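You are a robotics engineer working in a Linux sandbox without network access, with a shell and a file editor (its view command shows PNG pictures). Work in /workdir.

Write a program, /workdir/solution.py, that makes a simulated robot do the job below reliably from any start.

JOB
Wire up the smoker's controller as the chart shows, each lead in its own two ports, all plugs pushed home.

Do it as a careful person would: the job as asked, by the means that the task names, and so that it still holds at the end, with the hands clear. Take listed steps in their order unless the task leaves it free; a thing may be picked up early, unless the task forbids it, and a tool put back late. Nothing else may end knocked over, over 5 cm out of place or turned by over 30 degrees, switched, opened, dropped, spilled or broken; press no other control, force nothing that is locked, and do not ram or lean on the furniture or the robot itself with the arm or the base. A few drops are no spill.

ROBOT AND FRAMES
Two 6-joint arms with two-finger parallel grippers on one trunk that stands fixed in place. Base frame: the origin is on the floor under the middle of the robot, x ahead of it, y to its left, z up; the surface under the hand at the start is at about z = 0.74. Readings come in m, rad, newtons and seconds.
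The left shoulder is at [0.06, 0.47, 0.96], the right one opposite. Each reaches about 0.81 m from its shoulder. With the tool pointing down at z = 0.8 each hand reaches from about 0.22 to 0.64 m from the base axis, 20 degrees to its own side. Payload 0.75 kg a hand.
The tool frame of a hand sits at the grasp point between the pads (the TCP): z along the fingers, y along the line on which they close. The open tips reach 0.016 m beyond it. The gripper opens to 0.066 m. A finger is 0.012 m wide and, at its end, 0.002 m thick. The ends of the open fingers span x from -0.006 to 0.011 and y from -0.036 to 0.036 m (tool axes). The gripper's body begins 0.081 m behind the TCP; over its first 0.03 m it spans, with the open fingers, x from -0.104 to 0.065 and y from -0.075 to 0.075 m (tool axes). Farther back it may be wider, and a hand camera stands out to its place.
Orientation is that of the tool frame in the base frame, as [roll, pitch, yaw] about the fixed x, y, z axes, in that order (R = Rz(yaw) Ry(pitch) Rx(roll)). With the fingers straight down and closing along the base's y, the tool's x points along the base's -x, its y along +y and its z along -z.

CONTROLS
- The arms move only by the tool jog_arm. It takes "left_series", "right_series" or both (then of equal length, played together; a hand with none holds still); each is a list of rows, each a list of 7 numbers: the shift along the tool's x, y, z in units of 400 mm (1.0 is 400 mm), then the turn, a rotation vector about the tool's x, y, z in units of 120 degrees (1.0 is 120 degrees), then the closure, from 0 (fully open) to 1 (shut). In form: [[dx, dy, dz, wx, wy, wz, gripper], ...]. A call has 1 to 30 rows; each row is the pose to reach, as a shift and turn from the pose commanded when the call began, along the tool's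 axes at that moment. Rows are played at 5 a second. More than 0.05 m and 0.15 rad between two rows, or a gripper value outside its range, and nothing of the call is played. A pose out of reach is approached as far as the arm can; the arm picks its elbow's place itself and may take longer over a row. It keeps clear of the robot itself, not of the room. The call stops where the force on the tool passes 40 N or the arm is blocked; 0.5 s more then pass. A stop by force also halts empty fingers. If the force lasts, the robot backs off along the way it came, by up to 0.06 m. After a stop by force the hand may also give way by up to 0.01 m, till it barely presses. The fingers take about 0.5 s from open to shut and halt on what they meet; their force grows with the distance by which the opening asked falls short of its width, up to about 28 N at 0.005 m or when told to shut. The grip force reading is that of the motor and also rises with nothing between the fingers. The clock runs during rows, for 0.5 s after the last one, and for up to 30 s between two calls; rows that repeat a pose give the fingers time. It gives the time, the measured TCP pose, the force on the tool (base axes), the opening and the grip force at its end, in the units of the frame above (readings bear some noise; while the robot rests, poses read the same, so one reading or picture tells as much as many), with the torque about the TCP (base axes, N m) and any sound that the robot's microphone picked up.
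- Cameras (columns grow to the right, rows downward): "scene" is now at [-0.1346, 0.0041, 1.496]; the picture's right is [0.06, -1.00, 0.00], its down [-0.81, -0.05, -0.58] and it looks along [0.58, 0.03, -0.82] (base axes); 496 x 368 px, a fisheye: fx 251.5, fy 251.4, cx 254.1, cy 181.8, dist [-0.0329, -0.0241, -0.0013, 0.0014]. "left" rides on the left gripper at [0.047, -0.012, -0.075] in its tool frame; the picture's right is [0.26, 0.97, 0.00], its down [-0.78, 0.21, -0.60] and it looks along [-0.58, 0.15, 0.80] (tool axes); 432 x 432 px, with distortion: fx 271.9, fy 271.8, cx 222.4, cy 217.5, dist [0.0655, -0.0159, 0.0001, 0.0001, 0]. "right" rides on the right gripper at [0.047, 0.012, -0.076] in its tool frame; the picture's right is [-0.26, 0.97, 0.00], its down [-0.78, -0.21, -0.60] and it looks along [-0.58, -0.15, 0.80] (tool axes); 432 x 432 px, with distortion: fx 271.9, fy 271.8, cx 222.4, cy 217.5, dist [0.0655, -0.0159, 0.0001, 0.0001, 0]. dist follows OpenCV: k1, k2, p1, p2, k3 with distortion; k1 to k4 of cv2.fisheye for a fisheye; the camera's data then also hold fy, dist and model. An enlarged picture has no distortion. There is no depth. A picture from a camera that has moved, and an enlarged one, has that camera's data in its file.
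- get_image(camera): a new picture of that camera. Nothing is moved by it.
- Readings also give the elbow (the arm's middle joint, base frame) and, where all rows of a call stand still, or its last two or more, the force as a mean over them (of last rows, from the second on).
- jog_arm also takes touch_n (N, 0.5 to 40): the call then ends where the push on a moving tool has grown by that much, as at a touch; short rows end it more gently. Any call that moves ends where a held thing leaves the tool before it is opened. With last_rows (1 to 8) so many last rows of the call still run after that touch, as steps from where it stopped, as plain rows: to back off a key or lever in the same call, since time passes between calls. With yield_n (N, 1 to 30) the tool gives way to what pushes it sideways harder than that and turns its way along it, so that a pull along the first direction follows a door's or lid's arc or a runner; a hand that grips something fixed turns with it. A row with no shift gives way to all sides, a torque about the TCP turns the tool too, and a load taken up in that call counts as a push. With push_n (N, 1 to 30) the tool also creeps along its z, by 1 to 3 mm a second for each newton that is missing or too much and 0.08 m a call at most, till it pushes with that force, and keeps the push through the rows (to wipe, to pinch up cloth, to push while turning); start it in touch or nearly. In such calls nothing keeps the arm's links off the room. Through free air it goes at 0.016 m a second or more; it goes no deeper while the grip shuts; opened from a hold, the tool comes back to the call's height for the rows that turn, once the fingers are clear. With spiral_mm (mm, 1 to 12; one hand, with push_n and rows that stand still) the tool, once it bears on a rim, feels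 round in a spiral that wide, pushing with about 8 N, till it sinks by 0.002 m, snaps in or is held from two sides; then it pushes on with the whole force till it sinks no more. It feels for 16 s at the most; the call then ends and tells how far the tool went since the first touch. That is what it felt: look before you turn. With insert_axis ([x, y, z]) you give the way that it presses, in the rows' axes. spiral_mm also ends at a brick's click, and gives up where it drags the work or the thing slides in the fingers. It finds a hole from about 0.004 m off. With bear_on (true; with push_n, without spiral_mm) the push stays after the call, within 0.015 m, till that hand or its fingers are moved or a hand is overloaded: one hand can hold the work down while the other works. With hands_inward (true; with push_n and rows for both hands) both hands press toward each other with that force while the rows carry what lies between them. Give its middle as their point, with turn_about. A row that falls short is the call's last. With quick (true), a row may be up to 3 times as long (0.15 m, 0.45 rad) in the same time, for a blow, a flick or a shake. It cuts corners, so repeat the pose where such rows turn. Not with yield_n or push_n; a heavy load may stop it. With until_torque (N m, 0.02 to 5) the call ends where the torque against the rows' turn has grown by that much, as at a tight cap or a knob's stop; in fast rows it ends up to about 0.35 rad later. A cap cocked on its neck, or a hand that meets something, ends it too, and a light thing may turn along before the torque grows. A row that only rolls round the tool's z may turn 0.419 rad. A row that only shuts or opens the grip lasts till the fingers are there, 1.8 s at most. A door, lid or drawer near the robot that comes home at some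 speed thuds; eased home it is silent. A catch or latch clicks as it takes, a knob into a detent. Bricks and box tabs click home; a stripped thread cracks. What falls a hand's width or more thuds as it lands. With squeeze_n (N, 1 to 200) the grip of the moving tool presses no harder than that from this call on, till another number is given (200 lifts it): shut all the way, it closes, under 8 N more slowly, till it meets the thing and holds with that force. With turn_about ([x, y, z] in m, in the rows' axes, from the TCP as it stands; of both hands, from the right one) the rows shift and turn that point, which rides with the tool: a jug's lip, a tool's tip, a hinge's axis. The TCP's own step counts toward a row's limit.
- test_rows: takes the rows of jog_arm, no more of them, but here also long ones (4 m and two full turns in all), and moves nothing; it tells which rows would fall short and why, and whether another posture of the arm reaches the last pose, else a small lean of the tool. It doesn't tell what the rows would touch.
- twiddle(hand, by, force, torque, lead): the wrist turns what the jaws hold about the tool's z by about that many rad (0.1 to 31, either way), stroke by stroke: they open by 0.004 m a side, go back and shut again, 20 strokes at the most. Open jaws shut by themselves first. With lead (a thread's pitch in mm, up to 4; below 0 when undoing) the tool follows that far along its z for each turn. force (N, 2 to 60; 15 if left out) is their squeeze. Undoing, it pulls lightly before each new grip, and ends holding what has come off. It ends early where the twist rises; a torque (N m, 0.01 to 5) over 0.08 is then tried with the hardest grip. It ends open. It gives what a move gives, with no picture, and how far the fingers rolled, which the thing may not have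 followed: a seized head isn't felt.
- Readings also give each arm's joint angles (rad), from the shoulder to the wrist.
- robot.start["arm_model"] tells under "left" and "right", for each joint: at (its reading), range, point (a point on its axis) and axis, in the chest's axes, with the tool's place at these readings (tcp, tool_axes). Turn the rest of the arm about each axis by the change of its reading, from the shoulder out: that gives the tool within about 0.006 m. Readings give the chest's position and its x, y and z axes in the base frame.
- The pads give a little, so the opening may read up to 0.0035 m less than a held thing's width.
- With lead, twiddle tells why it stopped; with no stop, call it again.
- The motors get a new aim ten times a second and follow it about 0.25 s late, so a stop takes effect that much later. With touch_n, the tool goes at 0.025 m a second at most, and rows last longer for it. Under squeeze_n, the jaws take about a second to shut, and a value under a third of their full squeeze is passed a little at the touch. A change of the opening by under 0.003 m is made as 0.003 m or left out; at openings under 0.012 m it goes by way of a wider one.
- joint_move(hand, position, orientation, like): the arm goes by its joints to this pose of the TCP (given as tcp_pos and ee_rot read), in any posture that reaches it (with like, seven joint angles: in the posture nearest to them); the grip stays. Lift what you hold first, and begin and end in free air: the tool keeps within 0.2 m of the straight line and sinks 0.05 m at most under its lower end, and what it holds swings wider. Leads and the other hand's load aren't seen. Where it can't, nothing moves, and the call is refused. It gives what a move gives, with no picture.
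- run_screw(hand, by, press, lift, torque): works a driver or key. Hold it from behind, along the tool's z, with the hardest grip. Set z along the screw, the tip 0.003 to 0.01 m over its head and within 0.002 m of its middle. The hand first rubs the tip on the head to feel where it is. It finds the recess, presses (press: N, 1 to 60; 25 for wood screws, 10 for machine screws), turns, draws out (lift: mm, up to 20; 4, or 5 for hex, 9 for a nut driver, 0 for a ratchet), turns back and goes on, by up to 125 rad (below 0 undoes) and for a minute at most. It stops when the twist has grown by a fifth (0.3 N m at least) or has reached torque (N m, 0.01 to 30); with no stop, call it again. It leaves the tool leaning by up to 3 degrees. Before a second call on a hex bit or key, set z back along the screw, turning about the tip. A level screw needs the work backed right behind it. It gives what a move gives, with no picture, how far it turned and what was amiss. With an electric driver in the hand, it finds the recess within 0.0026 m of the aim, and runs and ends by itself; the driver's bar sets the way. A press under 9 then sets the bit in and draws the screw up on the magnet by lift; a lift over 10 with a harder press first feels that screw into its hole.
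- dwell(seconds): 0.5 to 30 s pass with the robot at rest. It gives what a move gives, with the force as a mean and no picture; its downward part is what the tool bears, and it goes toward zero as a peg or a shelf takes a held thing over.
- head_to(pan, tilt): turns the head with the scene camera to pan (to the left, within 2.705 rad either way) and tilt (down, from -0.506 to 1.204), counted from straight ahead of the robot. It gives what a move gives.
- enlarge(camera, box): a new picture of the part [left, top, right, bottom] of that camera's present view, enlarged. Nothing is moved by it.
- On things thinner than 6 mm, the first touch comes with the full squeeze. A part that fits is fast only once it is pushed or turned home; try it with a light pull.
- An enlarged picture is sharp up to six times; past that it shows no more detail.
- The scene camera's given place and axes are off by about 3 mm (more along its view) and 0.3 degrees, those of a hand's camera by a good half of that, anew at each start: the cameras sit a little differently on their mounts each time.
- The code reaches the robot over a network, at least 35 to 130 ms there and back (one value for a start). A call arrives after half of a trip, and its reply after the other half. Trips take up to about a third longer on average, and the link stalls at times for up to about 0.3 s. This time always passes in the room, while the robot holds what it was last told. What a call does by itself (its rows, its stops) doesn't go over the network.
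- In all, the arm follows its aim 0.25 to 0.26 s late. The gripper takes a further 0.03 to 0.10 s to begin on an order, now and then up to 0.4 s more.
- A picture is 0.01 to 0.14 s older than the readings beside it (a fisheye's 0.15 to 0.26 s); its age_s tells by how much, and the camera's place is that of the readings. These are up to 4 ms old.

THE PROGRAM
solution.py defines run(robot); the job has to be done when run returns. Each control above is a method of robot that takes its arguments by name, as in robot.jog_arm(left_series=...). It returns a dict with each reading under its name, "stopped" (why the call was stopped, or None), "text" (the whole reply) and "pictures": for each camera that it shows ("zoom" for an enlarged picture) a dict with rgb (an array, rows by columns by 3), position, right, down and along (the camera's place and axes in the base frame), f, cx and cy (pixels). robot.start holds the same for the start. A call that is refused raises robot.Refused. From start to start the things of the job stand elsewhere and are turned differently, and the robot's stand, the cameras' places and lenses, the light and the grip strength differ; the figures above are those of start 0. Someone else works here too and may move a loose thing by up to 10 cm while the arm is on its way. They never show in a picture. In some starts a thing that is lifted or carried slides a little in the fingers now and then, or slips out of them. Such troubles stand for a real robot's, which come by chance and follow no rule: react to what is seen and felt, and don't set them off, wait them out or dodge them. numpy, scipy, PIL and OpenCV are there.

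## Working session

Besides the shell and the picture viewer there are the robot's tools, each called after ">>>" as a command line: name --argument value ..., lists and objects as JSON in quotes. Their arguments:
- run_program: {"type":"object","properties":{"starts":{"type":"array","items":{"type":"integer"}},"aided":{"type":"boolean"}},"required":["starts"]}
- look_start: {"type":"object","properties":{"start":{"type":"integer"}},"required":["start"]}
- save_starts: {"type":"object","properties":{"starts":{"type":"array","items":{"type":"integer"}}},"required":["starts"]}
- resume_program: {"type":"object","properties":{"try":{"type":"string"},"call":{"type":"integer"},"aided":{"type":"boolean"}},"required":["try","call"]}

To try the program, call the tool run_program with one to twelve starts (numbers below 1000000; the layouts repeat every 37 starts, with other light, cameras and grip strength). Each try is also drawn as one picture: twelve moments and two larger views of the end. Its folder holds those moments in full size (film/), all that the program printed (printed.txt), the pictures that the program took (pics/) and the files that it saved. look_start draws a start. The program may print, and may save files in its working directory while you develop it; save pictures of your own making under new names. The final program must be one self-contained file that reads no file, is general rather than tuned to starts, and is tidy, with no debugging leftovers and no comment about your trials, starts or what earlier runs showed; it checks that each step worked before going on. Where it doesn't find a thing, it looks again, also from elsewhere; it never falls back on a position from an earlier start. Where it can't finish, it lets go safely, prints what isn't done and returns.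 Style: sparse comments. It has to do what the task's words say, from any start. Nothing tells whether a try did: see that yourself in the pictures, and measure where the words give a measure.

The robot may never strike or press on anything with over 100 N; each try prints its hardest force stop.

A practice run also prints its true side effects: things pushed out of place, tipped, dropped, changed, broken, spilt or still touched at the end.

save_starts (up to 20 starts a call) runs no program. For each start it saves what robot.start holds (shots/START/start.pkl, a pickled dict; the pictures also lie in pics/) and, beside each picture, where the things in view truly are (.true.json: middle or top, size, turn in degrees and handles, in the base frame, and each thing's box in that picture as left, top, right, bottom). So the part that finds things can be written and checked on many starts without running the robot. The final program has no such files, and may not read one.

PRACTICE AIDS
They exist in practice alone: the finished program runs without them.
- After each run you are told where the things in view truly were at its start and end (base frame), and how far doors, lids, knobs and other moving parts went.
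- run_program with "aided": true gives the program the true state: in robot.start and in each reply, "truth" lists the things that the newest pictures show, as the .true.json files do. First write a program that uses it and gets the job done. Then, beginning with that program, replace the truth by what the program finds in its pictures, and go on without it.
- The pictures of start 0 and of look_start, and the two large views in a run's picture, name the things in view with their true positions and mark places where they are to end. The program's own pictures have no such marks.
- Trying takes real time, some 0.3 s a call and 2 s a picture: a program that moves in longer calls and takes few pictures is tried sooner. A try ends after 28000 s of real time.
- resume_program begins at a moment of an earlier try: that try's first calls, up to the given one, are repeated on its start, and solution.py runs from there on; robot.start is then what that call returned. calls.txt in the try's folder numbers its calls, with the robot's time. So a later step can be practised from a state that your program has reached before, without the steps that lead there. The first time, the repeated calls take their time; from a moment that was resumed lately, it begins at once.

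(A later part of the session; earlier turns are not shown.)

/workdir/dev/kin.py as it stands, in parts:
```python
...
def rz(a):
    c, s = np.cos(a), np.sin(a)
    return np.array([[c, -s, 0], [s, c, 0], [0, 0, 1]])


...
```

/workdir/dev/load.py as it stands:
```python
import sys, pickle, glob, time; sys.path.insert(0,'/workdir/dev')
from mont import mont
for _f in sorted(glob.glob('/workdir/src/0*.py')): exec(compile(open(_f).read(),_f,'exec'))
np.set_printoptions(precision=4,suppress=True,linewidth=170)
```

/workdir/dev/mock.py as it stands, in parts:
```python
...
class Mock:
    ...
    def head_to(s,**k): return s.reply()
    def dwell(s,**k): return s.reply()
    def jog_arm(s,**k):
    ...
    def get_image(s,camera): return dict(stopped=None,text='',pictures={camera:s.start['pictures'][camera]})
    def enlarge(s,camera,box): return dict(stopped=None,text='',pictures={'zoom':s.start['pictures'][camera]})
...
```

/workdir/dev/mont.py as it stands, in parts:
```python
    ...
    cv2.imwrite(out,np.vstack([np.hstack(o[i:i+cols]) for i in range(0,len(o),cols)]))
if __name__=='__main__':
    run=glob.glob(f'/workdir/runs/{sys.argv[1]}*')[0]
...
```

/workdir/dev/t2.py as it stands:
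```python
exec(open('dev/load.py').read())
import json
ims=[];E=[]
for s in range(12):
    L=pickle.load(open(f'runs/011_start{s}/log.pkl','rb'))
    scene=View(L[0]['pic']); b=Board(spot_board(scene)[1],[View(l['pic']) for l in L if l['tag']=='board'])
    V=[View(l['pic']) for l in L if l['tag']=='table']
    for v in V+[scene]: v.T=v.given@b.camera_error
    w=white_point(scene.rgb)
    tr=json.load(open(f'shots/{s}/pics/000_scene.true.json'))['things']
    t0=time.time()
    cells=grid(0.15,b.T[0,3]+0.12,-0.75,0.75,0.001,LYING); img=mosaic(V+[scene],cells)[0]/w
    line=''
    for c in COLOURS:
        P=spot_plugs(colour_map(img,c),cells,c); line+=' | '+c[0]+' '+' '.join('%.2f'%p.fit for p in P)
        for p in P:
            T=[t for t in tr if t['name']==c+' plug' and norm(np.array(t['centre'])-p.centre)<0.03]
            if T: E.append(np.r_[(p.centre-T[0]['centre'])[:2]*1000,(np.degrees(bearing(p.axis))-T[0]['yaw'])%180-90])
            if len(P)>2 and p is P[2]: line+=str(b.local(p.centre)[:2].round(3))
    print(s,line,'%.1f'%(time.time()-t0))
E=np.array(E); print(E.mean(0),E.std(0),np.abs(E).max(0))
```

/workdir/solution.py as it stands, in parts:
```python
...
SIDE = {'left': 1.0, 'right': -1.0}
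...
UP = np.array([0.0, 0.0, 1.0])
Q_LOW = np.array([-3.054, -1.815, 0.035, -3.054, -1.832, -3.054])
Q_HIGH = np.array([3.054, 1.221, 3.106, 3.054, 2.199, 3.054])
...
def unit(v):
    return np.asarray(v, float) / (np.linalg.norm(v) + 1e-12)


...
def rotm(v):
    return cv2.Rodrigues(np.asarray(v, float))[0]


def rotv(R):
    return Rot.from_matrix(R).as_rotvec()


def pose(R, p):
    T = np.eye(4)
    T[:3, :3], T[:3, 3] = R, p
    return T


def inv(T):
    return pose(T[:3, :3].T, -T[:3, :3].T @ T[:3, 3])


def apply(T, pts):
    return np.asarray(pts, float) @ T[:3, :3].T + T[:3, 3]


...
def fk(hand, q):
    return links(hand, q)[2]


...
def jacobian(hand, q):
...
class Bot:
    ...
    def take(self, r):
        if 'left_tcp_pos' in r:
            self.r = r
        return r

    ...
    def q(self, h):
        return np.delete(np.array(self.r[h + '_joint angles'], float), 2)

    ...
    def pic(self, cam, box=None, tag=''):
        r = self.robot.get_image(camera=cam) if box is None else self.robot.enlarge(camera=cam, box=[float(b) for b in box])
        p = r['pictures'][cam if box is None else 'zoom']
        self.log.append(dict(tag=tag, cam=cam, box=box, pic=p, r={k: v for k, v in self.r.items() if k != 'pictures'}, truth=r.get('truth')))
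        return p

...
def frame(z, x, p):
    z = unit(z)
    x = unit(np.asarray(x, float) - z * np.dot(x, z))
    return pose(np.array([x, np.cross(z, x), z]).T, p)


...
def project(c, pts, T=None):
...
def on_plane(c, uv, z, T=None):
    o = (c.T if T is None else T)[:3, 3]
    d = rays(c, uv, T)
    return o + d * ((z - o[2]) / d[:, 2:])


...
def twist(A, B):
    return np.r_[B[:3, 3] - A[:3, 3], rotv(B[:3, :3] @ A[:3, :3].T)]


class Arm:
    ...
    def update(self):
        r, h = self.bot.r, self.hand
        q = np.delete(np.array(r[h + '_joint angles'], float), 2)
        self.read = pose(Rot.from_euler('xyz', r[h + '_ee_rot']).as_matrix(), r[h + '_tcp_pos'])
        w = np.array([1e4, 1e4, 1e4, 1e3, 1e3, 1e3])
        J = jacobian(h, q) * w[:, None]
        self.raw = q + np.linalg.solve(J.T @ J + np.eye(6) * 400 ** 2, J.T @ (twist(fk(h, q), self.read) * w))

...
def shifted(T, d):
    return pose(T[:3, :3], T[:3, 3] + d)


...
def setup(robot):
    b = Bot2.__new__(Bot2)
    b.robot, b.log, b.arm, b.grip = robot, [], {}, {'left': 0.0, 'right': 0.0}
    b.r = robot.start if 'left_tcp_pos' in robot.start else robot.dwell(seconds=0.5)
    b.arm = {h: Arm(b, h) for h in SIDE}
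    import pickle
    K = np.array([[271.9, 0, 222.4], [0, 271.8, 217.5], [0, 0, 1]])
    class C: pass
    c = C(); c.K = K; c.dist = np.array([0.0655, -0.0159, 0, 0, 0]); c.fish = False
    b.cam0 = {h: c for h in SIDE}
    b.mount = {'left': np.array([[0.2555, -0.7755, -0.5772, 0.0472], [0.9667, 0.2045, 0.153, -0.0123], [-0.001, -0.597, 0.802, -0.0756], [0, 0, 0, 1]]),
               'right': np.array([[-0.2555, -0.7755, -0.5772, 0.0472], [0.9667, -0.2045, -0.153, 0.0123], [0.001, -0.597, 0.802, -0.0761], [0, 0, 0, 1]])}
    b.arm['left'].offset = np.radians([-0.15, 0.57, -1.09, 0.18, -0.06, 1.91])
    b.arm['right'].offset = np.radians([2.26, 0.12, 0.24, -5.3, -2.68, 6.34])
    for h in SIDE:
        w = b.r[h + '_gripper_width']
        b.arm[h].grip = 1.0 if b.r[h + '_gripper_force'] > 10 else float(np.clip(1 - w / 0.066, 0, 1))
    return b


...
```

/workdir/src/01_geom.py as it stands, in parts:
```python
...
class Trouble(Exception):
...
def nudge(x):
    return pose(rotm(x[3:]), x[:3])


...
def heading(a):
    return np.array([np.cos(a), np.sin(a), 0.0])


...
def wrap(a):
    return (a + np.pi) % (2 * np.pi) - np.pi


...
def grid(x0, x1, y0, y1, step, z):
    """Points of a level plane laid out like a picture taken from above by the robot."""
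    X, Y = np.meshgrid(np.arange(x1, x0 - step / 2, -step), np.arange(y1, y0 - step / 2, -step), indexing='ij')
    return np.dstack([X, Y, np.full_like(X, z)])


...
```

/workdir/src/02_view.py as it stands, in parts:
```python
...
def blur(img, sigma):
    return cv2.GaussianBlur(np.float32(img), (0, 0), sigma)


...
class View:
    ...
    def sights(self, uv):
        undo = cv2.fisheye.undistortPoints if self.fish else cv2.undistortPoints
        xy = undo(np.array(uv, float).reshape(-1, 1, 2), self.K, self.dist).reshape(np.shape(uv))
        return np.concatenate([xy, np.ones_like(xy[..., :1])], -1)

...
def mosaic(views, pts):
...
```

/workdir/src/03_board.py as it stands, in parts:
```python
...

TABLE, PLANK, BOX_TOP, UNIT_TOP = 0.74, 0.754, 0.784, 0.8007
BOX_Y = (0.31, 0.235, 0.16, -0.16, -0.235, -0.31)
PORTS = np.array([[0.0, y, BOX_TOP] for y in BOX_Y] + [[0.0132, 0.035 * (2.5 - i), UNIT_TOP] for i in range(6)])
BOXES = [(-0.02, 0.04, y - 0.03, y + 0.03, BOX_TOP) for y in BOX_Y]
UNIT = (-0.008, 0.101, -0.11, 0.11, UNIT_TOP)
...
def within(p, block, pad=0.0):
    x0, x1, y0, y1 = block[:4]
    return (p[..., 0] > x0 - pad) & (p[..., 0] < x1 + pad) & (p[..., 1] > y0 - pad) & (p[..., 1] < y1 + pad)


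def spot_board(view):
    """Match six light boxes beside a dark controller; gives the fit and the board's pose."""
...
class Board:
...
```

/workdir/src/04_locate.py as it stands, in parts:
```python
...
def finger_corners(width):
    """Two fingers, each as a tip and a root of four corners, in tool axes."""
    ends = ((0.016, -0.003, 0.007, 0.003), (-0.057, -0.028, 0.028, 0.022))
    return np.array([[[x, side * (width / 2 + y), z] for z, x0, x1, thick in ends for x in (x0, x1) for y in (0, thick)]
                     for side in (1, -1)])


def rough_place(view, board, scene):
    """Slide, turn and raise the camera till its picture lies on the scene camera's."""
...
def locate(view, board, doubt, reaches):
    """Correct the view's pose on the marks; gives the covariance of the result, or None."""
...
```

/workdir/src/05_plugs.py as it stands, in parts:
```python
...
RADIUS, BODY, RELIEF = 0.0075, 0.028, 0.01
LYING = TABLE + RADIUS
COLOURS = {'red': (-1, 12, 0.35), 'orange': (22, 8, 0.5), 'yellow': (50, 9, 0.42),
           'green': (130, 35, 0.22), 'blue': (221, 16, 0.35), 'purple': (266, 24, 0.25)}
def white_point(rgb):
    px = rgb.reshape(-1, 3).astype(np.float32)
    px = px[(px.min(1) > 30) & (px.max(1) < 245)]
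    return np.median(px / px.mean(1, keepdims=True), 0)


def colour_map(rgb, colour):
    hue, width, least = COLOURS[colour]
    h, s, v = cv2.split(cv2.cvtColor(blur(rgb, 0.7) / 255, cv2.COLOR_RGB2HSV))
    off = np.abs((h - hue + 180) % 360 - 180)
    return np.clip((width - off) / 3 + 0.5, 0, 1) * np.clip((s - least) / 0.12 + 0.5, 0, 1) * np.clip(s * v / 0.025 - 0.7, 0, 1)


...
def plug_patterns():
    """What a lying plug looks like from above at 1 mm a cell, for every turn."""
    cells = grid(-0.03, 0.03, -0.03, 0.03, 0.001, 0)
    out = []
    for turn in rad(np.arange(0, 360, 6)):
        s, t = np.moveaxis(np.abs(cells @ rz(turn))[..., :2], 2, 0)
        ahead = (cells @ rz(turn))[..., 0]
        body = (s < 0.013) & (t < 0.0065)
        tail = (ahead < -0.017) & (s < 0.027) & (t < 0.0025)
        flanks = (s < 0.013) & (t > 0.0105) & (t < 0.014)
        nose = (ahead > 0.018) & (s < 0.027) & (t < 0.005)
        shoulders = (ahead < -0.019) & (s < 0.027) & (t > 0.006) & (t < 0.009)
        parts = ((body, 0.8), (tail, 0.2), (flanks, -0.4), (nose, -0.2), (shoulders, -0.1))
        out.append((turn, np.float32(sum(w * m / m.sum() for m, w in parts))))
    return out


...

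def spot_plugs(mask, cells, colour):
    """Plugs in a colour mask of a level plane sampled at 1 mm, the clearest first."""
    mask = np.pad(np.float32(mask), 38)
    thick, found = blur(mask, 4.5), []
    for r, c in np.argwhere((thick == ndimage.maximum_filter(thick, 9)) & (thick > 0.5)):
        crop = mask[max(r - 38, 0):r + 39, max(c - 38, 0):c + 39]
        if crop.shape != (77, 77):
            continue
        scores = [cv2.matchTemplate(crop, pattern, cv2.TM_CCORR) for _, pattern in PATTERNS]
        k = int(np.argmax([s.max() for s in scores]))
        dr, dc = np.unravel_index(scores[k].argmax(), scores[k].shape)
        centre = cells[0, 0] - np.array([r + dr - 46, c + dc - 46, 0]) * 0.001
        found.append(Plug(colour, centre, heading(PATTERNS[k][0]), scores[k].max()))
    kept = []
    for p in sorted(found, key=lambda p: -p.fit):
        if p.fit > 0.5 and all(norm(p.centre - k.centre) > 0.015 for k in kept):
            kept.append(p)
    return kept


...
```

```bash
cd /workdir; python3 - <<'E'
p='src/05_plugs.py'; s=open(p).read()
a=s.index("        s, t = np.moveaxis"); b=s.index("        out.append((turn")
s=s[:a]+"""        ahead, aside = np.moveaxis(cells @ rz(turn), 2, 0)[:2]
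        s, t = np.abs(ahead), np.abs(aside)
        body = (s < 0.0135) & (t > 0.003) & (t < 0.007)
        tail = (ahead < -0.016) & (s < 0.027) & (t < 0.0025)
        flanks = (s < 0.0135) & (t > 0.0085) & (t < 0.0125)
        nose = (ahead > 0.016) & (s < 0.025) & (t < 0.006)
        shoulders = (ahead < -0.017) & (s < 0.027) & (t > 0.0055) & (t < 0.009)
        parts = ((body, 0.85), (tail, 0.15), (flanks, -0.5), (nose, -0.25), (shoulders, -0.1))
"""+s[b:]
s=s.replace('''def spot_plugs(mask, cells, colour):
    """Plugs in a colour mask of a level plane sampled at 1 mm, the clearest first."""
    mask = np.pad(np.float32(mask), 38)
''','''def lead_mask(img, colour):
    mask = colour_map(img, colour)
    strength = blur(np.ptp(img, axis=2), 0.7) * (mask > 0.3)
    return mask * np.clip((strength / (ndimage.maximum_filter(strength, 9) + 1e-3) - 0.35) / 0.2, 0, 1)


def spot_plugs(mask, cells, colour):
    """Plugs in a colour mask of a level plane sampled at 1 mm, the clearest first."""
    mask = np.pad(blur(mask, 0.8), 38)
''').replace("p.fit > 0.5 and","p.fit > 0.4 and")
open(p,'w').write(s)
E
sed -i 's/spot_plugs(colour_map(img,c)/spot_plugs(lead_mask(img,c)/; s/if T: E/if T and p.fit>0.6: E/' dev/t2.py; python3 dev/t2.py
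```

```text
0  | r 0.89 0.88 0.50 0.50 0.46 0.46 0.46 0.44[-0.004  0.376] | o 0.89 0.86 0.68[0.114 0.323] | y 0.90 0.87 0.49 0.47 0.47 0.44[-0.094  0.142] | g 0.94 0.93 0.50[-0.183 -0.26 ] | b 0.94 0.92 0.50 0.49 0.49 0.47 0.47 0.46[-0.186 -0.188] | p 0.94 0.92 0.47 0.47[-0.177  0.295] 1.9
1  | r 0.86 0.86 0.49[-0.033  0.211] | o 0.90 0.89 0.56[0.114 0.324] | y 0.94 0.93 | g 0.94 0.93 | b 0.92 0.89 0.49 0.48 0.47[-0.088 -0.186] | p 0.94 0.91 0.47[-0.153  0.381] 1.5
2  | r 0.94 0.93 | o 0.94 0.90 0.44[0.11  0.333] | y 0.86 0.86 0.49 0.49 0.45 0.45 0.44 0.43 0.42[-0.033  0.212] | g 0.95 0.94 | b 0.87 0.87 0.48[-0.067 -0.125] | p 0.87 0.86 0.47 0.47 0.46[-0.087  0.421] 1.7
3  | r 0.93 0.93 | o 0.91 0.86 0.54[0.114 0.324] | y 0.86 0.82 0.48 0.44 0.43 0.41[-0.064  0.266] | g 0.95 0.94 | b 0.95 0.91 | p 0.92 0.89 1.6
4  | r 0.85 0.85 0.50 0.49 0.48 0.48 0.46 0.46[-0.074  0.285] | o 0.93 0.92 0.56[0.114 0.327] | y 0.95 0.93 0.51 0.50 0.49[-0.158  0.158] | g 0.89 0.88 0.46[-0.1   -0.074] | b 0.93 0.92 0.46 0.46 0.45[-0.187 -0.136] | p 0.93 0.91 0.48 0.47[-0.185  0.289] 2.0
5  | r 0.92 0.92 | o 0.92 0.91 0.55[0.114 0.323] | y 0.88 0.75 0.45[-0.058  0.055] | g 0.94 0.93 | b 0.89 0.88 0.45[-0.108 -0.007] | p 0.94 0.93 1.4
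6  | r 0.94 0.94 | o 0.92 0.88 0.72[0.112 0.322] | y 0.91 0.90 0.47 0.46[-0.097  0.06 ] | g 0.95 0.59 | b 0.94 0.92 | p 0.91 0.89 1.4
7  | r 0.92 0.91 | o 0.93 0.91 0.65[0.113 0.323] | y 0.94 0.93 | g 0.94 | b 0.94 0.93 | p 0.95 0.94 1.4
8  | r 0.94 0.90 | o 0.92 0.92 0.77 0.58 0.48[0.113 0.327] | y 0.91 0.91 0.51 0.49 0.46[-0.109  0.163] | g 0.94 0.51 | b 0.93 0.92 | p 0.94 0.94 1.6
9  | r 0.94 0.93 | o 0.88 0.70 0.46[0.115 0.323] | y 0.87 0.86 | g 0.94 0.93 | b 0.95 0.84 0.52 0.44[-0.054 -0.274] | p 0.94 0.93 1.6
10  | r 0.92 0.80 | o 0.90 0.90 0.74[0.114 0.325] | y 0.91 0.91 0.49 0.49 0.48 0.47 0.43[-0.16   0.283] | g 0.93 0.93 | b 0.93 0.92 0.47 0.45 0.44[-0.18  -0.156] | p 0.94 0.93 0.48[-0.138  0.331] 1.8
11  | r 0.89 0.89 | o 0.86 0.70 0.43 0.42 0.40[0.119 0.318] | y 0.90 0.88 | g 0.92 0.92 | b 0.85 0.82 0.50 0.48 0.47 0.47 0.46[-0.06  -0.131] | p 0.91 0.91 1.7
[ 2.0834  0.178  -4.1017] [4.0393 2.6285 6.947 ] [10.2719  7.     25.    ]
```

```bash
cd /workdir; df -h . | tail -1; du -sh runs; ls runs/008_start0/pics runs/009_start0/pics | tr '\n' ' '; python3 - <<'E'
import pickle,cv2,numpy as np,glob
L=pickle.load(open('runs/008_start0/log.pkl','rb'))
f=sorted(glob.glob('runs/008_start0/pics/*.png'))
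print(np.abs(cv2.imread(f[-1])[...,::-1].astype(int)-L[-1]['pic']['rgb']).max())
E
cat runs/009_start0/calls.txt | head -5
```

```text
/dev/vda        252G  1.7G   80G   3% /
271M	runs
runs/008_start0/pics: 000_left.json 000_left.png 000_right.json 000_right.png 000_scene.json 000_scene.png 003_scene.json 003_scene.png 011_left.json 011_left.png 016_left.json 016_left.png 017_zoom.json 017_zoom.png 019_left.json 019_left.png 020_zoom.json 020_zoom.png 023_left.json 023_left.png 025_zoom.json 025_zoom.png 031_left.json 031_left.png 032_zoom.json 032_zoom.png 033_zoom.json 033_zoom.png  runs/009_start0/pics: 034_zoom.json 034_zoom.png 036_zoom.json 036_zoom.png 038_zoom.json 038_zoom.png 042_zoom.json 042_zoom.png 045_zoom.json 045_zoom.png 048_zoom.json 048_zoom.png 0
1 1.1 s head_to
2 3.1 s jog_arm
3 3.1 s get_image
4 6.7 s jog_arm
5 8.2 s jog_arm
```

```bash
cd /workdir; sed -i 's/p.fit > 0.4 and/p.fit > 0.56 and/' src/05_plugs.py; sed -i 's/TABLE, PLANK, BOX_TOP, UNIT_TOP = 0.74, 0.754/TABLE, PLANK, BOX_TOP, UNIT_TOP = 0.74, 0.758/' src/03_board.py
cat > src/06_arm.py <<'E'

# Driving the soft arms

BAND = np.array([0.004, 0.016, 0.0065, 0.003, 0.004, 0.002])  # rad of command that friction takes up
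STIFFNESS = np.array([200.0, 170, 300, 50, 95, 20])
FIX_DOUBT = np.r_[[0.05] * 6, 0.006, 0.006, 0.002, 0.002, 0.002, 0.003, [0.004] * 3]
SPAN = 0.066


class Arm:
    """Joint vectors are as the motors read them; poses are true ones, through the learned fix."""

    def __init__(self, robot, hand):
        self.robot, self.hand = robot, hand
        self.fix, self.sightings = np.zeros(15), []  # joint offsets, base shift, camera mount
        self.read(robot.start)
        self.order, self.centre = fk(hand, self.q), np.zeros(6)
        self.closure = 0.0
        self.lens = View(robot.start['pictures'][hand])
        self.white = white_point(self.lens.rgb)
        self.mount = inv(fk(hand, self.q)) @ self.lens.given

    def sharpen(self, q, T):
        weight = np.repeat([1e4, 1e3], 3)
        J = jacobian(self.hand, q) * weight[:, None]
        return q + np.linalg.solve(J.T @ J + np.eye(6) * 400 ** 2, J.T @ (twist(fk(self.hand, q), T) * weight))

    def read(self, reply):
        get = {key: reply.get(f'{self.hand}_{key}') for key in ('joint angles', 'ee_rot', 'tcp_pos', 'gripper_width')}
        T = pose(Rotation.from_euler('xyz', get['ee_rot']).as_matrix(), get['tcp_pos'])
        self.q = self.sharpen(np.delete(np.array(get['joint angles'], float), 2), T)
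        self.width = get['gripper_width']
        self.reply = reply

    def tool(self, q, fix=None):
        fix = self.fix if fix is None else fix
        return shifted(fk(self.hand, q + fix[:6]), fix[6:9])

    def camera(self, q, fix=None):
        return self.tool(q, fix) @ self.mount @ nudge((self.fix if fix is None else fix)[9:])

    @property
    def T(self):
        return self.tool(self.q)

    def solve(self, T, margin=0.04):
        found = ik(self.hand, shifted(T, -self.fix[6:9]))
        if found:
            q = wrap(found[0] - self.fix[:6])
            if (q > Q_LOW + margin).all() and (q < Q_HIGH - margin).all() and q[4] > 2 * margin:
                return q
        return None

    def look(self, pts=None, pad=0):
        """A picture from this hand, enlarged round the given points."""
        if pts is None:
            view = View(self.robot.get_image(camera=self.hand)['pictures'][self.hand])
        else:
            self.lens.T = self.camera(self.q)
            view = View(self.robot.enlarge(camera=self.hand, box=self.lens.box(pts, pad))['pictures']['zoom'])
        view.q = self.sharpen(self.q, view.given @ inv(self.mount))
        view.T, view.white = self.camera(view.q), self.white
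        free = np.ones(view.rgb.shape[:2], np.uint8)
        for corners in finger_corners(self.width):
            uv = np.clip(view.project(apply(self.tool(view.q), corners)), -9999, 9999)
            cv2.fillConvexPoly(free, cv2.convexHull(np.int32(uv)), 0)
        view.free = cv2.erode(free, np.ones((7, 7), np.uint8))
        return view

    def learn(self, view, covariance):
        wobble = np.diag(np.repeat([0.0006, 0.002], 3) ** 2)
        self.sightings.append((view.q, view.T, np.linalg.cholesky(np.linalg.inv(covariance + wobble)).T))

        def misfit(fix):
            errors = [(inv(T) @ self.camera(q, fix), W) for q, T, W in self.sightings]
            return np.r_[np.ravel([W @ np.r_[D[:3, 3], rotv(D[:3, :3])] for D, W in errors]), fix / FIX_DOUBT]

        sol = least_squares(misfit, self.fix, x_scale=FIX_DOUBT, loss='soft_l1', f_scale=2, max_nfev=12)
        self.fix = sol.x
        return norm(sol.fun[-21:-15])

    def ordered(self):
        found = ik(self.hand, self.order)
        return min(found, key=lambda q: np.abs(q - self.q).sum()) if found else self.q + self.centre

    def play(self, aims, step=0.04, hold=0, **options):
        """Send joint aims as rows; gives why the arm stopped, if it did."""
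        rows, last = [], self.ordered()
        for aim in aims:
            poses = [fk(self.hand, last + (aim - last) * t) for t in np.linspace(0, 1, 7)]
            rates = np.array([twist(a, b) for a, b in zip(poses, poses[1:])]) * 6
            n = int(max(norm(rates[:, :3], axis=1).max() / step, norm(rates[:, 3:], axis=1).max() / 0.135,
                        np.abs(aim - last).max() / 0.25)) + 1
            rows += [fk(self.hand, last + (aim - last) * k / n) for k in range(1, n + 1)]
            last = aim
        rows += [rows[-1] if rows else self.order] * hold
        self.heard = ''
        for i in range(0, len(rows), 30):
            steps = [inv(self.order) @ T for T in rows[i:i + 30]]
            series = [[*map(float, np.r_[D[:3, 3] / 0.4, rotv(D[:3, :3]) / rad(120), self.closure])] for D in steps]
            reply = self.robot.jog_arm(**{self.hand + '_series': series}, **options)
            self.read(reply)
            self.heard += str(reply.get('heard') or '')
            self.order = rows[i:i + 30][-1]
            if reply['stopped']:
                self.order, self.centre = fk(self.hand, self.q), np.zeros(6)
                return reply['stopped']
        return None

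    def follow(self, path, step=0.04, free=True, hold=0):
        """Go along joint waypoints, leading each joint by its friction."""
        last, aims = self.q, []
        lead = np.clip((self.ordered() - self.q - self.centre) / BAND, -1, 1)
        for q in path:
            moving = np.abs(q - last) > 0.0006
            lead = np.where(moving, np.sign(q - last), lead)
            if not aims and len(path) > 1:
                aims.append(last + self.centre + BAND * lead)
            aims.append(q + self.centre + BAND * lead)
            before, last = last, q
        stopped = self.play(aims, step, hold)
        if free and not stopped:
            slack = self.ordered() - self.q
            slid = (self.q - before) * lead > 0.002
            self.centre += 0.7 * slid * (slack - BAND * lead - self.centre)
            self.centre = np.clip(self.centre, slack - BAND, slack + BAND)
        return stopped

    def straight(self, goal, step=0.02, start=None):
        start = self.T if start is None else start
        e = twist(start, goal)
        n = int(max(norm(e[:3]) / step, norm(e[3:]) / 0.12)) + 1
        path = [self.solve(pose(rotm(e[3:] * k / n) @ start[:3, :3], start[:3, 3] + e[:3] * k / n), 0.01)
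                for k in range(1, n + 1)]
        if any(q is None for q in path) or (n > 1 and np.abs(np.diff(path, axis=0)).max() > 1):
            raise Trouble(f'the {self.hand} arm does not reach there')
        return path

    def line(self, goal, step=0.02, free=True):
        stopped = self.follow(self.straight(goal, step), step * 1.3, free)
        if stopped:
            raise Trouble(f'the {self.hand} arm was stopped: {stopped}')

    def settle(self, goal, tolerance=0.001, tries=3):
        for _ in range(tries):
            if norm(twist(self.T, goal)[:3]) > tolerance:
                self.line(goal)

    def fingers(self, width, rows=3):
        self.closure = float(np.clip(1 - width / SPAN, 0, 1))
        self.play([], hold=rows)

E
cat > src/07_plan.py <<'E'

# Keeping clear of things

PINCH = np.array([0.002, 0.0, 0.01])  # where the plug's axis passes between the pads, in tool axes
CART = np.array([[-1, -1, 0], [0.185, 1, 0.84]])
FIXED = np.array([[[x0, y0, 0], [x1, y1, top]] for x0, x1, y0, y1, top in BOXES + [
    UNIT, (-0.029, 0.12, -0.36, 0.36, PLANK), (0.045, 0.11, 0.125, 0.345, 0.83), (0.045, 0.11, -0.345, -0.125, 0.83),
    (0.052, 0.095, -0.095, -0.05, 0.825), (0.14, 1, -0.5, 0.5, 1.1)]])


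def block_points(x0, x1, y0, y1, z0, z1):
    ticks = [np.linspace(a, b, int((b - a) / 0.014) + 2) for a, b in ((x0, x1), (y0, y1), (z0, z1))]
    pts = np.stack(np.meshgrid(*ticks), -1).reshape(-1, 3)
    return pts[((pts == pts.min(0)) | (pts == pts.max(0))).any(1)]


def finger_points(width):
    tips, roots = finger_corners(width).reshape(2, 2, 4, 3).transpose(1, 0, 2, 3)
    tips, roots = (np.concatenate([a, (a[:, :2] + a[:, 2:]) / 2], 1) for a in (tips, roots))
    return np.concatenate([(tips + (roots - tips) * t).reshape(-1, 3) for t in np.linspace(0, 1.3, 13) ** 1.3 / 1.4])


def palm_points(hand):
    y = -0.012 * SIDE[hand]
    return np.vstack([block_points(-0.025, 0.025, -0.075, 0.075, -0.11, -0.081),
                      block_points(0.034, 0.062, y - 0.016, y + 0.016, -0.11, -0.076),
                      block_points(-0.087, -0.05, -0.022, 0.022, -0.11, -0.081),
                      block_points(-0.104, -0.09, -0.022, 0.022, -0.12, -0.1),
                      block_points(-0.03, 0.03, -0.032, 0.032, -0.22, -0.12)])


PALM = {hand: palm_points(hand) for hand in SIDE}


def gap(pts, blocks):
    blocks = np.reshape(blocks, (-1, 1, 2, 3))
    return norm(np.maximum(np.maximum(blocks[:, :, 0] - pts, pts - blocks[:, :, 1]), 0), axis=2).min()


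def gap_to_rod(pts, a, b):
    t = np.clip((pts - a) @ (b - a) / ((b - a) @ (b - a)), 0, 1)
    return norm(pts - a - t[:, None] * (b - a), axis=1).min()


def leaning(azimuth, tilt, camera_up):
    """A tool that points down and, by the tilt, toward the azimuth."""
    z = heading(azimuth) * np.sin(tilt) - UP * np.cos(tilt)
    x = heading(azimuth) * np.cos(tilt) + UP * np.sin(tilt)
    return frame(z, x if camera_up else -x, np.zeros(3))


def placed(T, point, at):
    """The same turn of the tool, with one of its points at a given place."""
    return pose(T[:3, :3], at - T[:3, :3] @ point)


class Room:
    def __init__(self, board):
        self.board, self.seated = board, {}

    def clearance(self, hand, T, width):
        """The gaps of the hand's body and of its fingers to the fixed things and seated plugs."""
        gaps = []
        for pts in (apply(T, PALM[hand]), apply(T, finger_points(width))):
            local = self.board.local(pts)
            plugs = [gap_to_rod(local, PORTS[i], PORTS[i] + UP * (BODY - 0.003)) - RADIUS for i in self.seated]
            gaps.append(min(gap(local, FIXED), gap(pts, CART), *plugs))
        return min(gaps[0], apply(T, PALM[hand])[:, 2].min() - TABLE), gaps[1]

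    def passable(self, arm, path, width, least):
        for qa, qb in zip(path, path[1:]):
            for t in np.linspace(0, 1, int(np.abs(qb - qa).max() / 0.08) + 2)[1:]:
                T = arm.tool(qa + (qb - qa) * t)
                if min(*self.clearance(arm.hand, T, width), T[2, 3] - TABLE - 0.016) < least:
                    return False
        return True

    def travel(self, arm, goal, least=0.02):
        """Move by the joints, over the top of things where the direct way is too close."""
        start = arm.q
        least = min(least, *(0.8 * min(self.clearance(arm.hand, arm.tool(q), arm.width)) for q in (start, goal)))
        for lift in (0, 0.15, 0.3, 0.5, 0.7):
            back = np.array([0, lift, 0, 0, 0, 0])
            path = [start, start - back, goal - back, goal] if lift else [start, goal]
            if self.passable(arm, path, arm.width, least):
                stopped = arm.follow(path[1:])
                if stopped:
                    raise Trouble(f'the {arm.hand} arm was stopped: {stopped}')
                return
        raise Trouble(f'the {arm.hand} arm finds no free way')

E
cat > src/08_job.py <<'E'

# The job

VIEWS = ((-30, 35, True, 0.21), (-85, 35, True, 0.17), (60, 35, True, 0.17), (20, 30, True, 0.2),
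         (-40, 5, False, 0.18), (10, 15, False, 0.19), (-35, 28, False, 0.19))


class Job:
    def __init__(self, robot):
        self.robot = robot
        self.arms = {hand: Arm(robot, hand) for hand in SIDE}
        self.board = self.room = None

    def park(self, arm):
        goal = arm.solve(placed(leaning(0, 0, False), np.zeros(3), [0.3, 0.54 * SIDE[arm.hand], 1.04]))
        if np.abs(goal - arm.q).max() > 0.1:
            self.room.travel(arm, goal) if self.room else arm.follow([goal])

    def scene(self, pts=None, pad=0):
        if pts is None:
            view = self.wide = View(self.robot.get_image(camera='scene')['pictures']['scene'])
            self.white = white_point(view.rgb)
        else:
            view = View(self.robot.enlarge(camera='scene', box=self.wide.box(pts, pad))['pictures']['zoom'])
        view.white = self.white
        if self.board:
            view.T = view.given @ self.board.camera_error
        return view

    def find_board(self):
        for arm in self.arms.values():
            self.park(arm)
        for pan, tilt in ((0, 0.85), (0.15, 0.75), (-0.15, 0.95), (0, 0.65)):
            self.robot.head_to(pan=pan, tilt=tilt)
            self.robot.dwell(seconds=0.5)
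            fit, T = spot_board(self.scene())
            if fit > 0.5:
                try:
                    self.board = Board(T, [self.scene(apply(T, [0.03, y, BOX_TOP]), 44) for y in (0.235, 0, -0.235)])
                except Trouble:
                    continue
                self.wide.T = self.wide.given @ self.board.camera_error
                self.room = Room(self.board)
                return
        raise Trouble('the board was not found')

    def viewpoint(self, arm, azimuth, tilt, camera_up, distance):
        side = SIDE[arm.hand]
        eye = inv(arm.T) @ arm.camera(arm.q)
        point = apply(eye, unit(arm.lens.sights(arm.lens.size * [0.52, 0.3])) * distance)
        for y in np.arange(0.1, 0.3, 0.02):
            target = apply(self.board.T, [0.02, y * side, BOX_TOP])
            T = placed(leaning(rad(azimuth) * side, rad(tilt), camera_up), point, target)
            q = arm.solve(T, 0.15)
            if q is not None and q[2] > 0.6 and min(self.room.clearance(arm.hand, T, SPAN)) > (0.03 if arm.sightings else 0.05):
                return q
        return None

    def calibrate(self, arm):
        for spec in VIEWS:
            q = self.viewpoint(arm, *spec)
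            if q is None:
                continue
            self.room.travel(arm, q, 0.03 if len(arm.sightings) > 1 else 0.05)
            arm.play([], hold=1)
            view = arm.look()
            if len(arm.sightings) < 2:
                rough_place(view, self.board, self.wide)
            covariance = locate(view, self.board, (0.02, 0.08), (0.016, 0.006, 0.002))
            if covariance is not None:
                before = twist(arm.camera(view.q), view.T)
                off = arm.learn(view, covariance)
                print(arm.hand, spec, len(view.dbg[0]), np.round(before * 1000, 1), round(off, 1))
        if len(arm.sightings) < 4:
            raise Trouble(f'the {arm.hand} camera does not find the board')
        print(arm.hand, np.round(np.degrees(arm.fix[:6]), 2), np.round(arm.fix[6:] * 1000, 1))

    def survey(self):
        """The loose plugs that the scene camera sees, and the masks of the leads."""
        front = self.board.T[0, 3]
        views = [self.scene([[front - 0.26, y, LYING], [front + 0.1, y, LYING], [front - 0.1, y - 0.21, LYING],
                             [front - 0.1, y + 0.21, LYING]], 2) for y in self.board.T[1, 3] + np.array([0.4, 0, -0.4])]
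        cells = grid(0.2, front + 0.13, -0.8, 0.8, 0.001, LYING)
        img = mosaic(views + [self.wide], cells)[0] / self.white
        img[within(self.board.local(cells), (0.075, 1, -0.39, 0.39))] = 0
        self.cells, self.masks = cells, {colour: lead_mask(img, colour) for colour in COLOURS}
        self.loose = {colour: spot_plugs(mask, cells, colour)[:2] for colour, mask in self.masks.items()}

E
cat > dev/rec.py <<'E'

# ---- dev only: recording and replay
import pickle as _pk, os as _os
class Rec:
    def __init__(s, robot, replay=None, upto=0):
        s.robot, s.Refused, s.log, s.queue = robot, getattr(robot, 'Refused', Exception), [], []
        if replay:
            old = _pk.load(open(replay, 'rb'))
            s.log.append(old[0]); s.start = s.unpack(old[0][2]); s.queue = old[1:1 + upto]
        else:
            s.start = robot.start; s.log.append(('start', {}, s.pack(robot.start)))
    def pack(s, r):
        r = dict(r); r['pictures'] = {k: dict(p, rgb=cv2.imencode('.png', p['rgb'])[1]) for k, p in r.get('pictures', {}).items()}; return r
    def unpack(s, r):
        r = dict(r); r['pictures'] = {k: dict(p, rgb=cv2.imdecode(p['rgb'], 1)) for k, p in r['pictures'].items()}; return r
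    def __getattr__(s, name):
        def call(**k):
            if s.queue:
                e = s.queue.pop(0); assert e[0] == name, ('replay mismatch', len(s.log), e[0], name)
                s.log.append(e); return s.unpack(e[2])
            if s.robot is None: raise SystemExit('end of replay')
            r = getattr(s.robot, name)(**k); s.log.append((name, k, s.pack(r))); return r
        return call
    @property
    def n(s): return len(s.log) - 1
    def save(s): _pk.dump(s.log, open('log.pkl', 'wb'))
E
cat > dev/x1.py <<'E'

def run(robot):
    rec = Rec(robot)
    try:
        job = Job(rec)
        job.find_board()
        for arm in job.arms.values():
            job.calibrate(arm)
            job.park(arm)
        job.survey()
        print({c: len(p) for c, p in job.loose.items()}, rec.n, _os.path.exists('/workdir/runs'))
        arm = job.arms['right']
        for az, y in ((90, -0.2), (60, -0.2), (120, -0.2), (-90, -0.4), (-120, -0.4)):
            out = []
            for x in (0.21, 0.23, 0.25, 0.27, 0.29):
                T = placed(leaning(rad(az), rad(40), True), PINCH, [x, y, LYING])
                q = arm.solve(T)
                if q is None: out.append('noik'); continue
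                up = arm.solve(shifted(T, UP * 0.15))
                if up is None: out.append('noik2'); continue
                rows = [inv(arm.order) @ fk('right', a) for a in (arm.q * 0.5 + up * 0.5, up, q)]
                r = rec.test_rows(right_series=[[*map(float, np.r_[D[:3, 3] / 0.4, rotv(D[:3, :3]) / rad(120), 0.4])] for D in rows])
                out.append('%.0f:%s' % (job.room.clearance('right', T, 0.04)[0] * 1000, r['text'][:60].replace('\n', ' ')))
            if job.board.T[0, 3] < 0.46: print(az, out)
    finally:
        rec.save()
E
cat > dev/build.sh <<'E'
#!/bin/bash
cd /workdir; cat src/0*.py dev/rec.py "$@" > solution.py; python3 -m py_compile solution.py && echo built
E
chmod +x dev/build.sh; dev/build.sh dev/x1.py
cat > dev/t2.py <<'E'
exec(open('dev/load.py').read())
class R: pass
for s in (0,6,8,11):
    L=pickle.load(open(f'runs/011_start{s}/log.pkl','rb'))
    r=R(); r.start=pickle.load(open(f'shots/{s}/start.pkl','rb'))
    job=Job(r); job.board=Board(spot_board(View(L[0]['pic']))[1],[View(l['pic']) for l in L if l['tag']=='board']); job.room=Room(job.board)
    for h,arm in job.arms.items():
        arm.follow=lambda path,arm=arm:(setattr(arm,'q',path[-1]),print('   path',len(path),end=''))[1]
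        job.park(arm); print()
        for spec in VIEWS:
            q=job.viewpoint(arm,*spec)
            if q is None: print(s,h,spec,None); continue
            job.room.travel(arm,q,0.03); arm.sightings=[1]
            if s==0: print(s,h,spec,q.round(2),arm.T[:3,3],np.round(job.room.clearance(h,arm.T,SPAN),3))
E
python3 dev/t2.py
```

```text
built
   path 1
   path 10 left (-30, 35, True, 0.21) [ 0.78  0.47  1.59 -0.31  0.5  -2.66] [0.4813 0.0937 0.8955] [0.144 0.068]
0 left (-85, 35, True, 0.17) None
0 left (60, 35, True, 0.17) None
   path 10 left (20, 30, True, 0.2) [ 0.94  0.85  0.89 -0.52  1.29 -1.73] [0.4826 0.0508 0.8901] [0.147 0.074]
   path 10 left (-40, 5, False, 0.18) [ 0.71  0.91  0.73 -0.    1.41  0.01] [0.5093 0.0874 0.8775] [0.05  0.035]
   path 10 left (10, 15, False, 0.19) [ 0.85  0.91  0.73 -0.23  1.37  1.06] [0.4882 0.0475 0.8814] [0.08  0.064]
   path 10 left (-35, 28, False, 0.19) [ 0.77  0.54  1.52 -0.13  0.6   0.25] [0.4735 0.0895 0.8701] [0.123 0.055]
   path 1
   path 10 right (-30, 35, True, 0.21) [ 0.65  0.33  1.83 -0.19  0.38 -2.86] [ 0.4798 -0.1702  0.8952] [0.146 0.069]
0 right (-85, 35, True, 0.17) None
0 right (60, 35, True, 0.17) None
   path 10 right (20, 30, True, 0.2) [ 0.85  0.61  1.33 -0.56  1.07 -1.7 ] [ 0.4848 -0.1278  0.8897] [0.145 0.072]
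   path 10 right (-40, 5, False, 0.18) [ 0.61  0.73  1.08  0.01  1.25 -0.09] [ 0.5117 -0.1512  0.8769] [0.047 0.034]
   path 10 right (10, 15, False, 0.19) [ 0.74  0.64  1.24 -0.23  1.11  1.01] [ 0.4876 -0.1322  0.8807] [0.081 0.063]
   path 10 right (-35, 28, False, 0.19) [ 0.62  0.39  1.78 -0.01  0.48  0.02] [ 0.4759 -0.1735  0.8695] [0.12  0.053]
   path 1
   path 16 left (-85, 35, True, 0.17) None
6 left (60, 35, True, 0.17) None
   path 1   path 1   path 1   path 1   path 1
   path 16 right (-85, 35, True, 0.17) None
6 right (60, 35, True, 0.17) None
   path 1   path 1   path 1   path 1   path 1
   path 18 left (-85, 35, True, 0.17) None
   path 1   path 1   path 1   path 1   path 1   path 1
   path 18 right (-85, 35, True, 0.17) None
8 right (60, 35, True, 0.17) None
   path 1   path 1   path 1   path 1   path 1
   path 111 left (-85, 35, True, 0.17) None
11 left (60, 35, True, 0.17) None
   path 1   path 1   path 1   path 1   path 1
   path 111 right (-85, 35, True, 0.17) None
11 right (60, 35, True, 0.17) None
   path 1   path 1   path 1   path 1
```

```bash
cd /workdir; cat > dev/t2.py <<'E'
exec(open('dev/load.py').read())
class R: pass
for s in (0,11):
    L=pickle.load(open(f'runs/011_start{s}/log.pkl','rb'))
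    r=R(); r.start=pickle.load(open(f'shots/{s}/start.pkl','rb'))
    job=Job(r); job.board=Board(spot_board(View(L[0]['pic']))[1],[View(l['pic']) for l in L if l['tag']=='board']); job.room=Room(job.board)
    arm=job.arms['left']
    for az,tilt,up,distance in ((-85,35,True,0.17),(60,35,True,0.17),(-100,25,True,0.17),(70,15,True,0.17)):
        eye = inv(arm.T) @ arm.camera(arm.q)
        point = apply(eye, unit(arm.lens.sights(arm.lens.size * [0.52, 0.3])) * distance)
        for y in (0.1,0.2,0.3):
            target = apply(job.board.T, [0.02, y, BOX_TOP])
            T = placed(leaning(rad(az), rad(tilt), up), point, target)
            print(s,az,y,T[:3,3],ik('left',T)[:1],np.round(job.room.clearance('left',T,SPAN),3))
E
python3 dev/t2.py
```

```text
0 -85 0.1 [0.5254 0.1036 0.8573] [array([0.5058, 0.7384, 1.2468, 0.6538, 0.8979, 1.8138])] [0.046 0.013]
0 -85 0.2 [0.5253 0.2036 0.8573] [array([0.3226, 0.6102, 1.487 , 0.7253, 0.9157, 1.5633])] [0.048 0.013]
0 -85 0.3 [0.5252 0.3036 0.8573] [array([0.1142, 0.5478, 1.6017, 0.7339, 0.9955, 1.3589])] [0.048 0.013]
0 60 0.1 [0.5006 0.0235 0.8573] [] [0.082 0.042]
0 60 0.2 [0.5005 0.1235 0.8573] [array([ 0.8607,  1.0515,  0.6402, -0.5746,  1.6605, -1.2244])] [0.082 0.02 ]
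0 60 0.3 [0.5004 0.2235 0.8573] [array([ 0.7342,  0.723 ,  1.276 , -0.6144,  1.3377, -1.154 ])] [0.082 0.02 ]
0 -100 0.1 [0.5345 0.089  0.8638] [array([0.547 , 0.9314, 0.7944, 0.4242, 1.2746, 1.8468])] [0.025 0.019]
0 -100 0.2 [0.5344 0.189  0.8638] [array([0.3845, 0.7296, 1.1775, 0.4638, 1.1785, 1.6128])] [0.025 0.018]
0 -100 0.3 [0.5343 0.289  0.8638] [array([0.1975, 0.6297, 1.3616, 0.4741, 1.1822, 1.4042])] [0.025 0.018]
0 70 0.1 [0.5167 0.0457 0.8679] [] [0.057 0.047]
0 70 0.2 [0.5166 0.1457 0.8679] [array([ 0.7042,  0.9389,  0.7262, -0.2451,  1.5694, -1.2039])] [0.057 0.022]
0 70 0.3 [0.5165 0.2457 0.8679] [array([ 0.5562,  0.67  ,  1.231 , -0.2656,  1.3048, -1.2851])] [0.057 0.022]
11 -85 0.1 [0.5726 0.002  0.8575] [] [0.046 0.013]
11 -85 0.2 [0.5726 0.102  0.8575] [array([0.4676, 0.9075, 0.9216, 0.5986, 1.0456, 1.8891])] [0.048 0.013]
11 -85 0.3 [0.5727 0.202  0.8575] [array([0.2969, 0.7561, 1.2125, 0.6695, 1.0291, 1.6419])] [0.048 0.013]
11 60 0.1 [ 0.548  -0.0785  0.8575] [] [0.082 0.042]
11 60 0.2 [0.5481 0.0215 0.8575] [] [0.082 0.02 ]
11 60 0.3 [0.5482 0.1215 0.8575] [] [0.082 0.02 ]
11 -100 0.1 [ 0.5817 -0.0126  0.864 ] [] [0.025 0.019]
11 -100 0.2 [0.5818 0.0874 0.864 ] [] [0.025 0.018]
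11 -100 0.3 [0.5818 0.1874 0.864 ] [array([0.3559, 0.9294, 0.7977, 0.4398, 1.3527, 1.669 ])] [0.025 0.018]
11 70 0.1 [ 0.5642 -0.0562  0.8681] [] [0.057 0.047]
11 70 0.2 [0.5643 0.0438 0.8681] [] [0.057 0.022]
11 70 0.3 [0.5644 0.1438 0.8681] [] [0.057 0.022]
```

```bash
cd /workdir; python3 - <<'E'
p='src/08_job.py'; s=open(p).read()
a=s.index("VIEWS ="); b=s.index("class Job")
s=s[:a]+"""VIEWS = ((-15, 35, True, 0.22), (-85, 35, True, 0.205), (55, 30, True, 0.2), (15, 40, True, 0.19),
         (-40, 8, False, 0.2), (10, 15, False, 0.19), (-30, 28, False, 0.19))


"""+s[b:]
open(p,'w').write(s)
E
dev/build.sh dev/x1.py; cat > dev/mock.py <<'E'
"""Kinematic stand-in for the robot, for smoke tests only."""
import pickle, sys, os, numpy as np
exec(open('/workdir/dev/load.py').read())
class Refused(Exception): pass
class Mock:
    Refused=Refused
    def __init__(s, start=0):
        s.start=pickle.load(open(f'/workdir/shots/{start}/start.pkl','rb')); s.L=pickle.load(open(f'/workdir/runs/011_start{start}/log.pkl','rb'))
        s.q={h:np.delete(np.array(s.start[h+'_joint angles']),2) for h in SIDE}; s.t=0; s.w={h:0.066 for h in SIDE}; s.k=0
        s.V=[View(l['pic']) for l in s.L]; s.mount={h:inv(fk(h,s.q[h]))@View(s.start['pictures'][h]).T for h in SIDE}
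    def reply(s):
        r={k:v for k,v in s.start.items()}; r['pictures']={}; r['time']=s.t
        for h in SIDE:
            T=fk(h,s.q[h]); r[h+'_tcp_pos']=list(T[:3,3]); r[h+'_ee_rot']=list(Rotation.from_matrix(T[:3,:3]).as_euler('xyz'))
            r[h+'_joint angles']=list(np.insert(s.q[h],2,0)); r[h+'_gripper_width']=s.w[h]
        return r
    def head_to(s,**k): return s.reply()
    def dwell(s,**k): return s.reply()
    def test_rows(s,**k): return dict(text='ok')
    def jog_arm(s,**k):
        for h in SIDE:
            rows=k.get(h+'_series')
            if rows is None: continue
            assert 1<=len(rows)<=30
            T0=fk(h,s.q[h]); P=T0
            for r in rows:
                T=T0@pose(rotm(np.array(r[3:6])*2.0944),np.array(r[:3])*0.4)
                if np.linalg.norm((T-P)[:3,3])>0.05 or np.linalg.norm(rotv(T[:3,:3]@P[:3,:3].T))>0.15: raise Refused('step')
                P=T; c=ik(h,T)
                if c: s.q[h]=min(c,key=lambda a:np.abs(a-s.q[h]).sum())
                s.w[h]=0.066*(1-r[6]); s.t+=0.2
        return s.reply()
    def render(s,camera,box=None):
        p=dict(s.L[0]['pic'] if camera=='scene' else s.start['pictures'][camera])
        if camera!='scene':
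            T=fk(camera,s.q[camera])@s.mount[camera]; p.update(position=T[:3,3],right=T[:3,0],down=T[:3,1],along=T[:3,2])
        n=496 if camera=='scene' else 432
        if box:
            xy=View(p).sights(np.reshape(box,(2,2)))[:,:2]; f=n/np.abs(xy[1]-xy[0]).max()
            p=dict(p,f=f,fy=f,cx=n/2-xy.mean(0)[0]*f,cy=n/2-xy.mean(0)[1]*f,dist=None,model=None,rgb=np.zeros((n,n,3),np.uint8))
        elif camera=='scene': return p
        v=View(p); uv=np.dstack(np.meshgrid(np.arange(n),np.arange(n))).astype(float)
        if camera=='scene': P=v.on_plane(uv,0.78)
        else:
            B=spot_board(s.V[0])[1] if not hasattr(s,'B') else s.B; s.B=B
            P=v.on_plane(uv,LYING)
            for z,bl in ((BOX_TOP,BOXES),(UNIT_TOP,[UNIT])):
                Q=v.on_plane(uv,z); m=sum(within(apply(inv(B),Q),b,0.004) for b in bl)>0; P[m]=Q[m]
        return dict(p,rgb=np.uint8(mosaic(s.V,P)[0]))
    def get_image(s,camera): return dict(stopped=None,text='',pictures={camera:s.render(camera)})
    def enlarge(s,camera,box): return dict(stopped=None,text='',pictures={'zoom':s.render(camera,box)})
if __name__=='__main__':
    import runpy; os.chdir('/tmp'); m=Mock(int(sys.argv[1]) if sys.argv[1:] else 0); runpy.run_path('/workdir/solution.py')['run'](m); print('mock ok',m.t)
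E
time python3 dev/mock.py 7
```

```text
built
left (-15, 35, True, 0.22) 4 [ 2.5  1.2  0.9  0.5 -2.3 -0.6] 0.0
left (-85, 35, True, 0.205) 12 [ 1.4 -0.5  0.4 -0.7  6.3 -2.6] 0.3
left (55, 30, True, 0.2) 8 [ 0.2  0.3 -0.1  0.3 -1.7 -0.7] 0.2
left (15, 40, True, 0.19) 12 [-0.5 -0.4 -0.3  0.6 -2.2  1. ] 0.5
left (-40, 8, False, 0.2) 10 [-0.1 -0.3 -0.1  0.2 -1.5  0.7] 0.3
left (10, 15, False, 0.19) 8 [-0.3  0.1 -0.1 -0.5 -1.  -0.6] 0.3
left (-30, 28, False, 0.19) 9 [-0.  -0.2 -0.   1.3 -0.5  1.7] 0.4
left [-0.07  0.04 -0.06 -0.06 -0.01 -0.08] [ 2.3  0.9  0.1 -0.1  0.1 -0.7  0.   0.6  0.5]
right (-15, 35, True, 0.22) 10 [ 2.1  0.2  0.4  0.6 -3.8 -1.7] 0.0
right (-85, 35, True, 0.205) 11 [1.2 0.9 0.9 2.8 4.  1. ] 0.3
right (55, 30, True, 0.2) 9 [ 0.3  0.4  0.1 -0.7 -0.5 -0.1] 0.1
right (15, 40, True, 0.19) 9 [-0.4  0.  -0.2 -0.1 -2.1 -0.3] 0.3
right (-40, 8, False, 0.2) 8 [-0.5 -0.2 -0.3 -0.3 -2.6 -0.5] 0.4
right (10, 15, False, 0.19) 7 [-0.4  0.  -0.3 -0.6 -1.6  0.1] 0.3
right (-30, 28, False, 0.19) 7 [-0.2 -0.1 -0.3  0.1 -2.   0.1] 0.3
right [-0.14 -0.05 -0.03 -0.03 -0.   -0.02] [ 1.9  1.1 -0.4  0.1  0.1 -0.4  0.3 -0.3 -0.3]
{'red': 2, 'orange': 2, 'yellow': 2, 'green': 1, 'blue': 2, 'purple': 2} 59 True
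90 ['0:ok', '0:ok', '0:ok', '10:ok', '20:ok']
60 ['noik', 'noik', '0:ok', '0:ok', '0:ok']
120 ['0:ok', '0:ok', '20:ok', '20:ok', '20:ok']
-90 ['0:ok', '0:ok', '0:ok', '10:ok', '20:ok']
-120 ['0:ok', '0:ok', '20:ok', '20:ok', '20:ok']
mock ok 69.00000000000044
real	0m14.178s
user	0m14.035s
sys	0m0.495s
```

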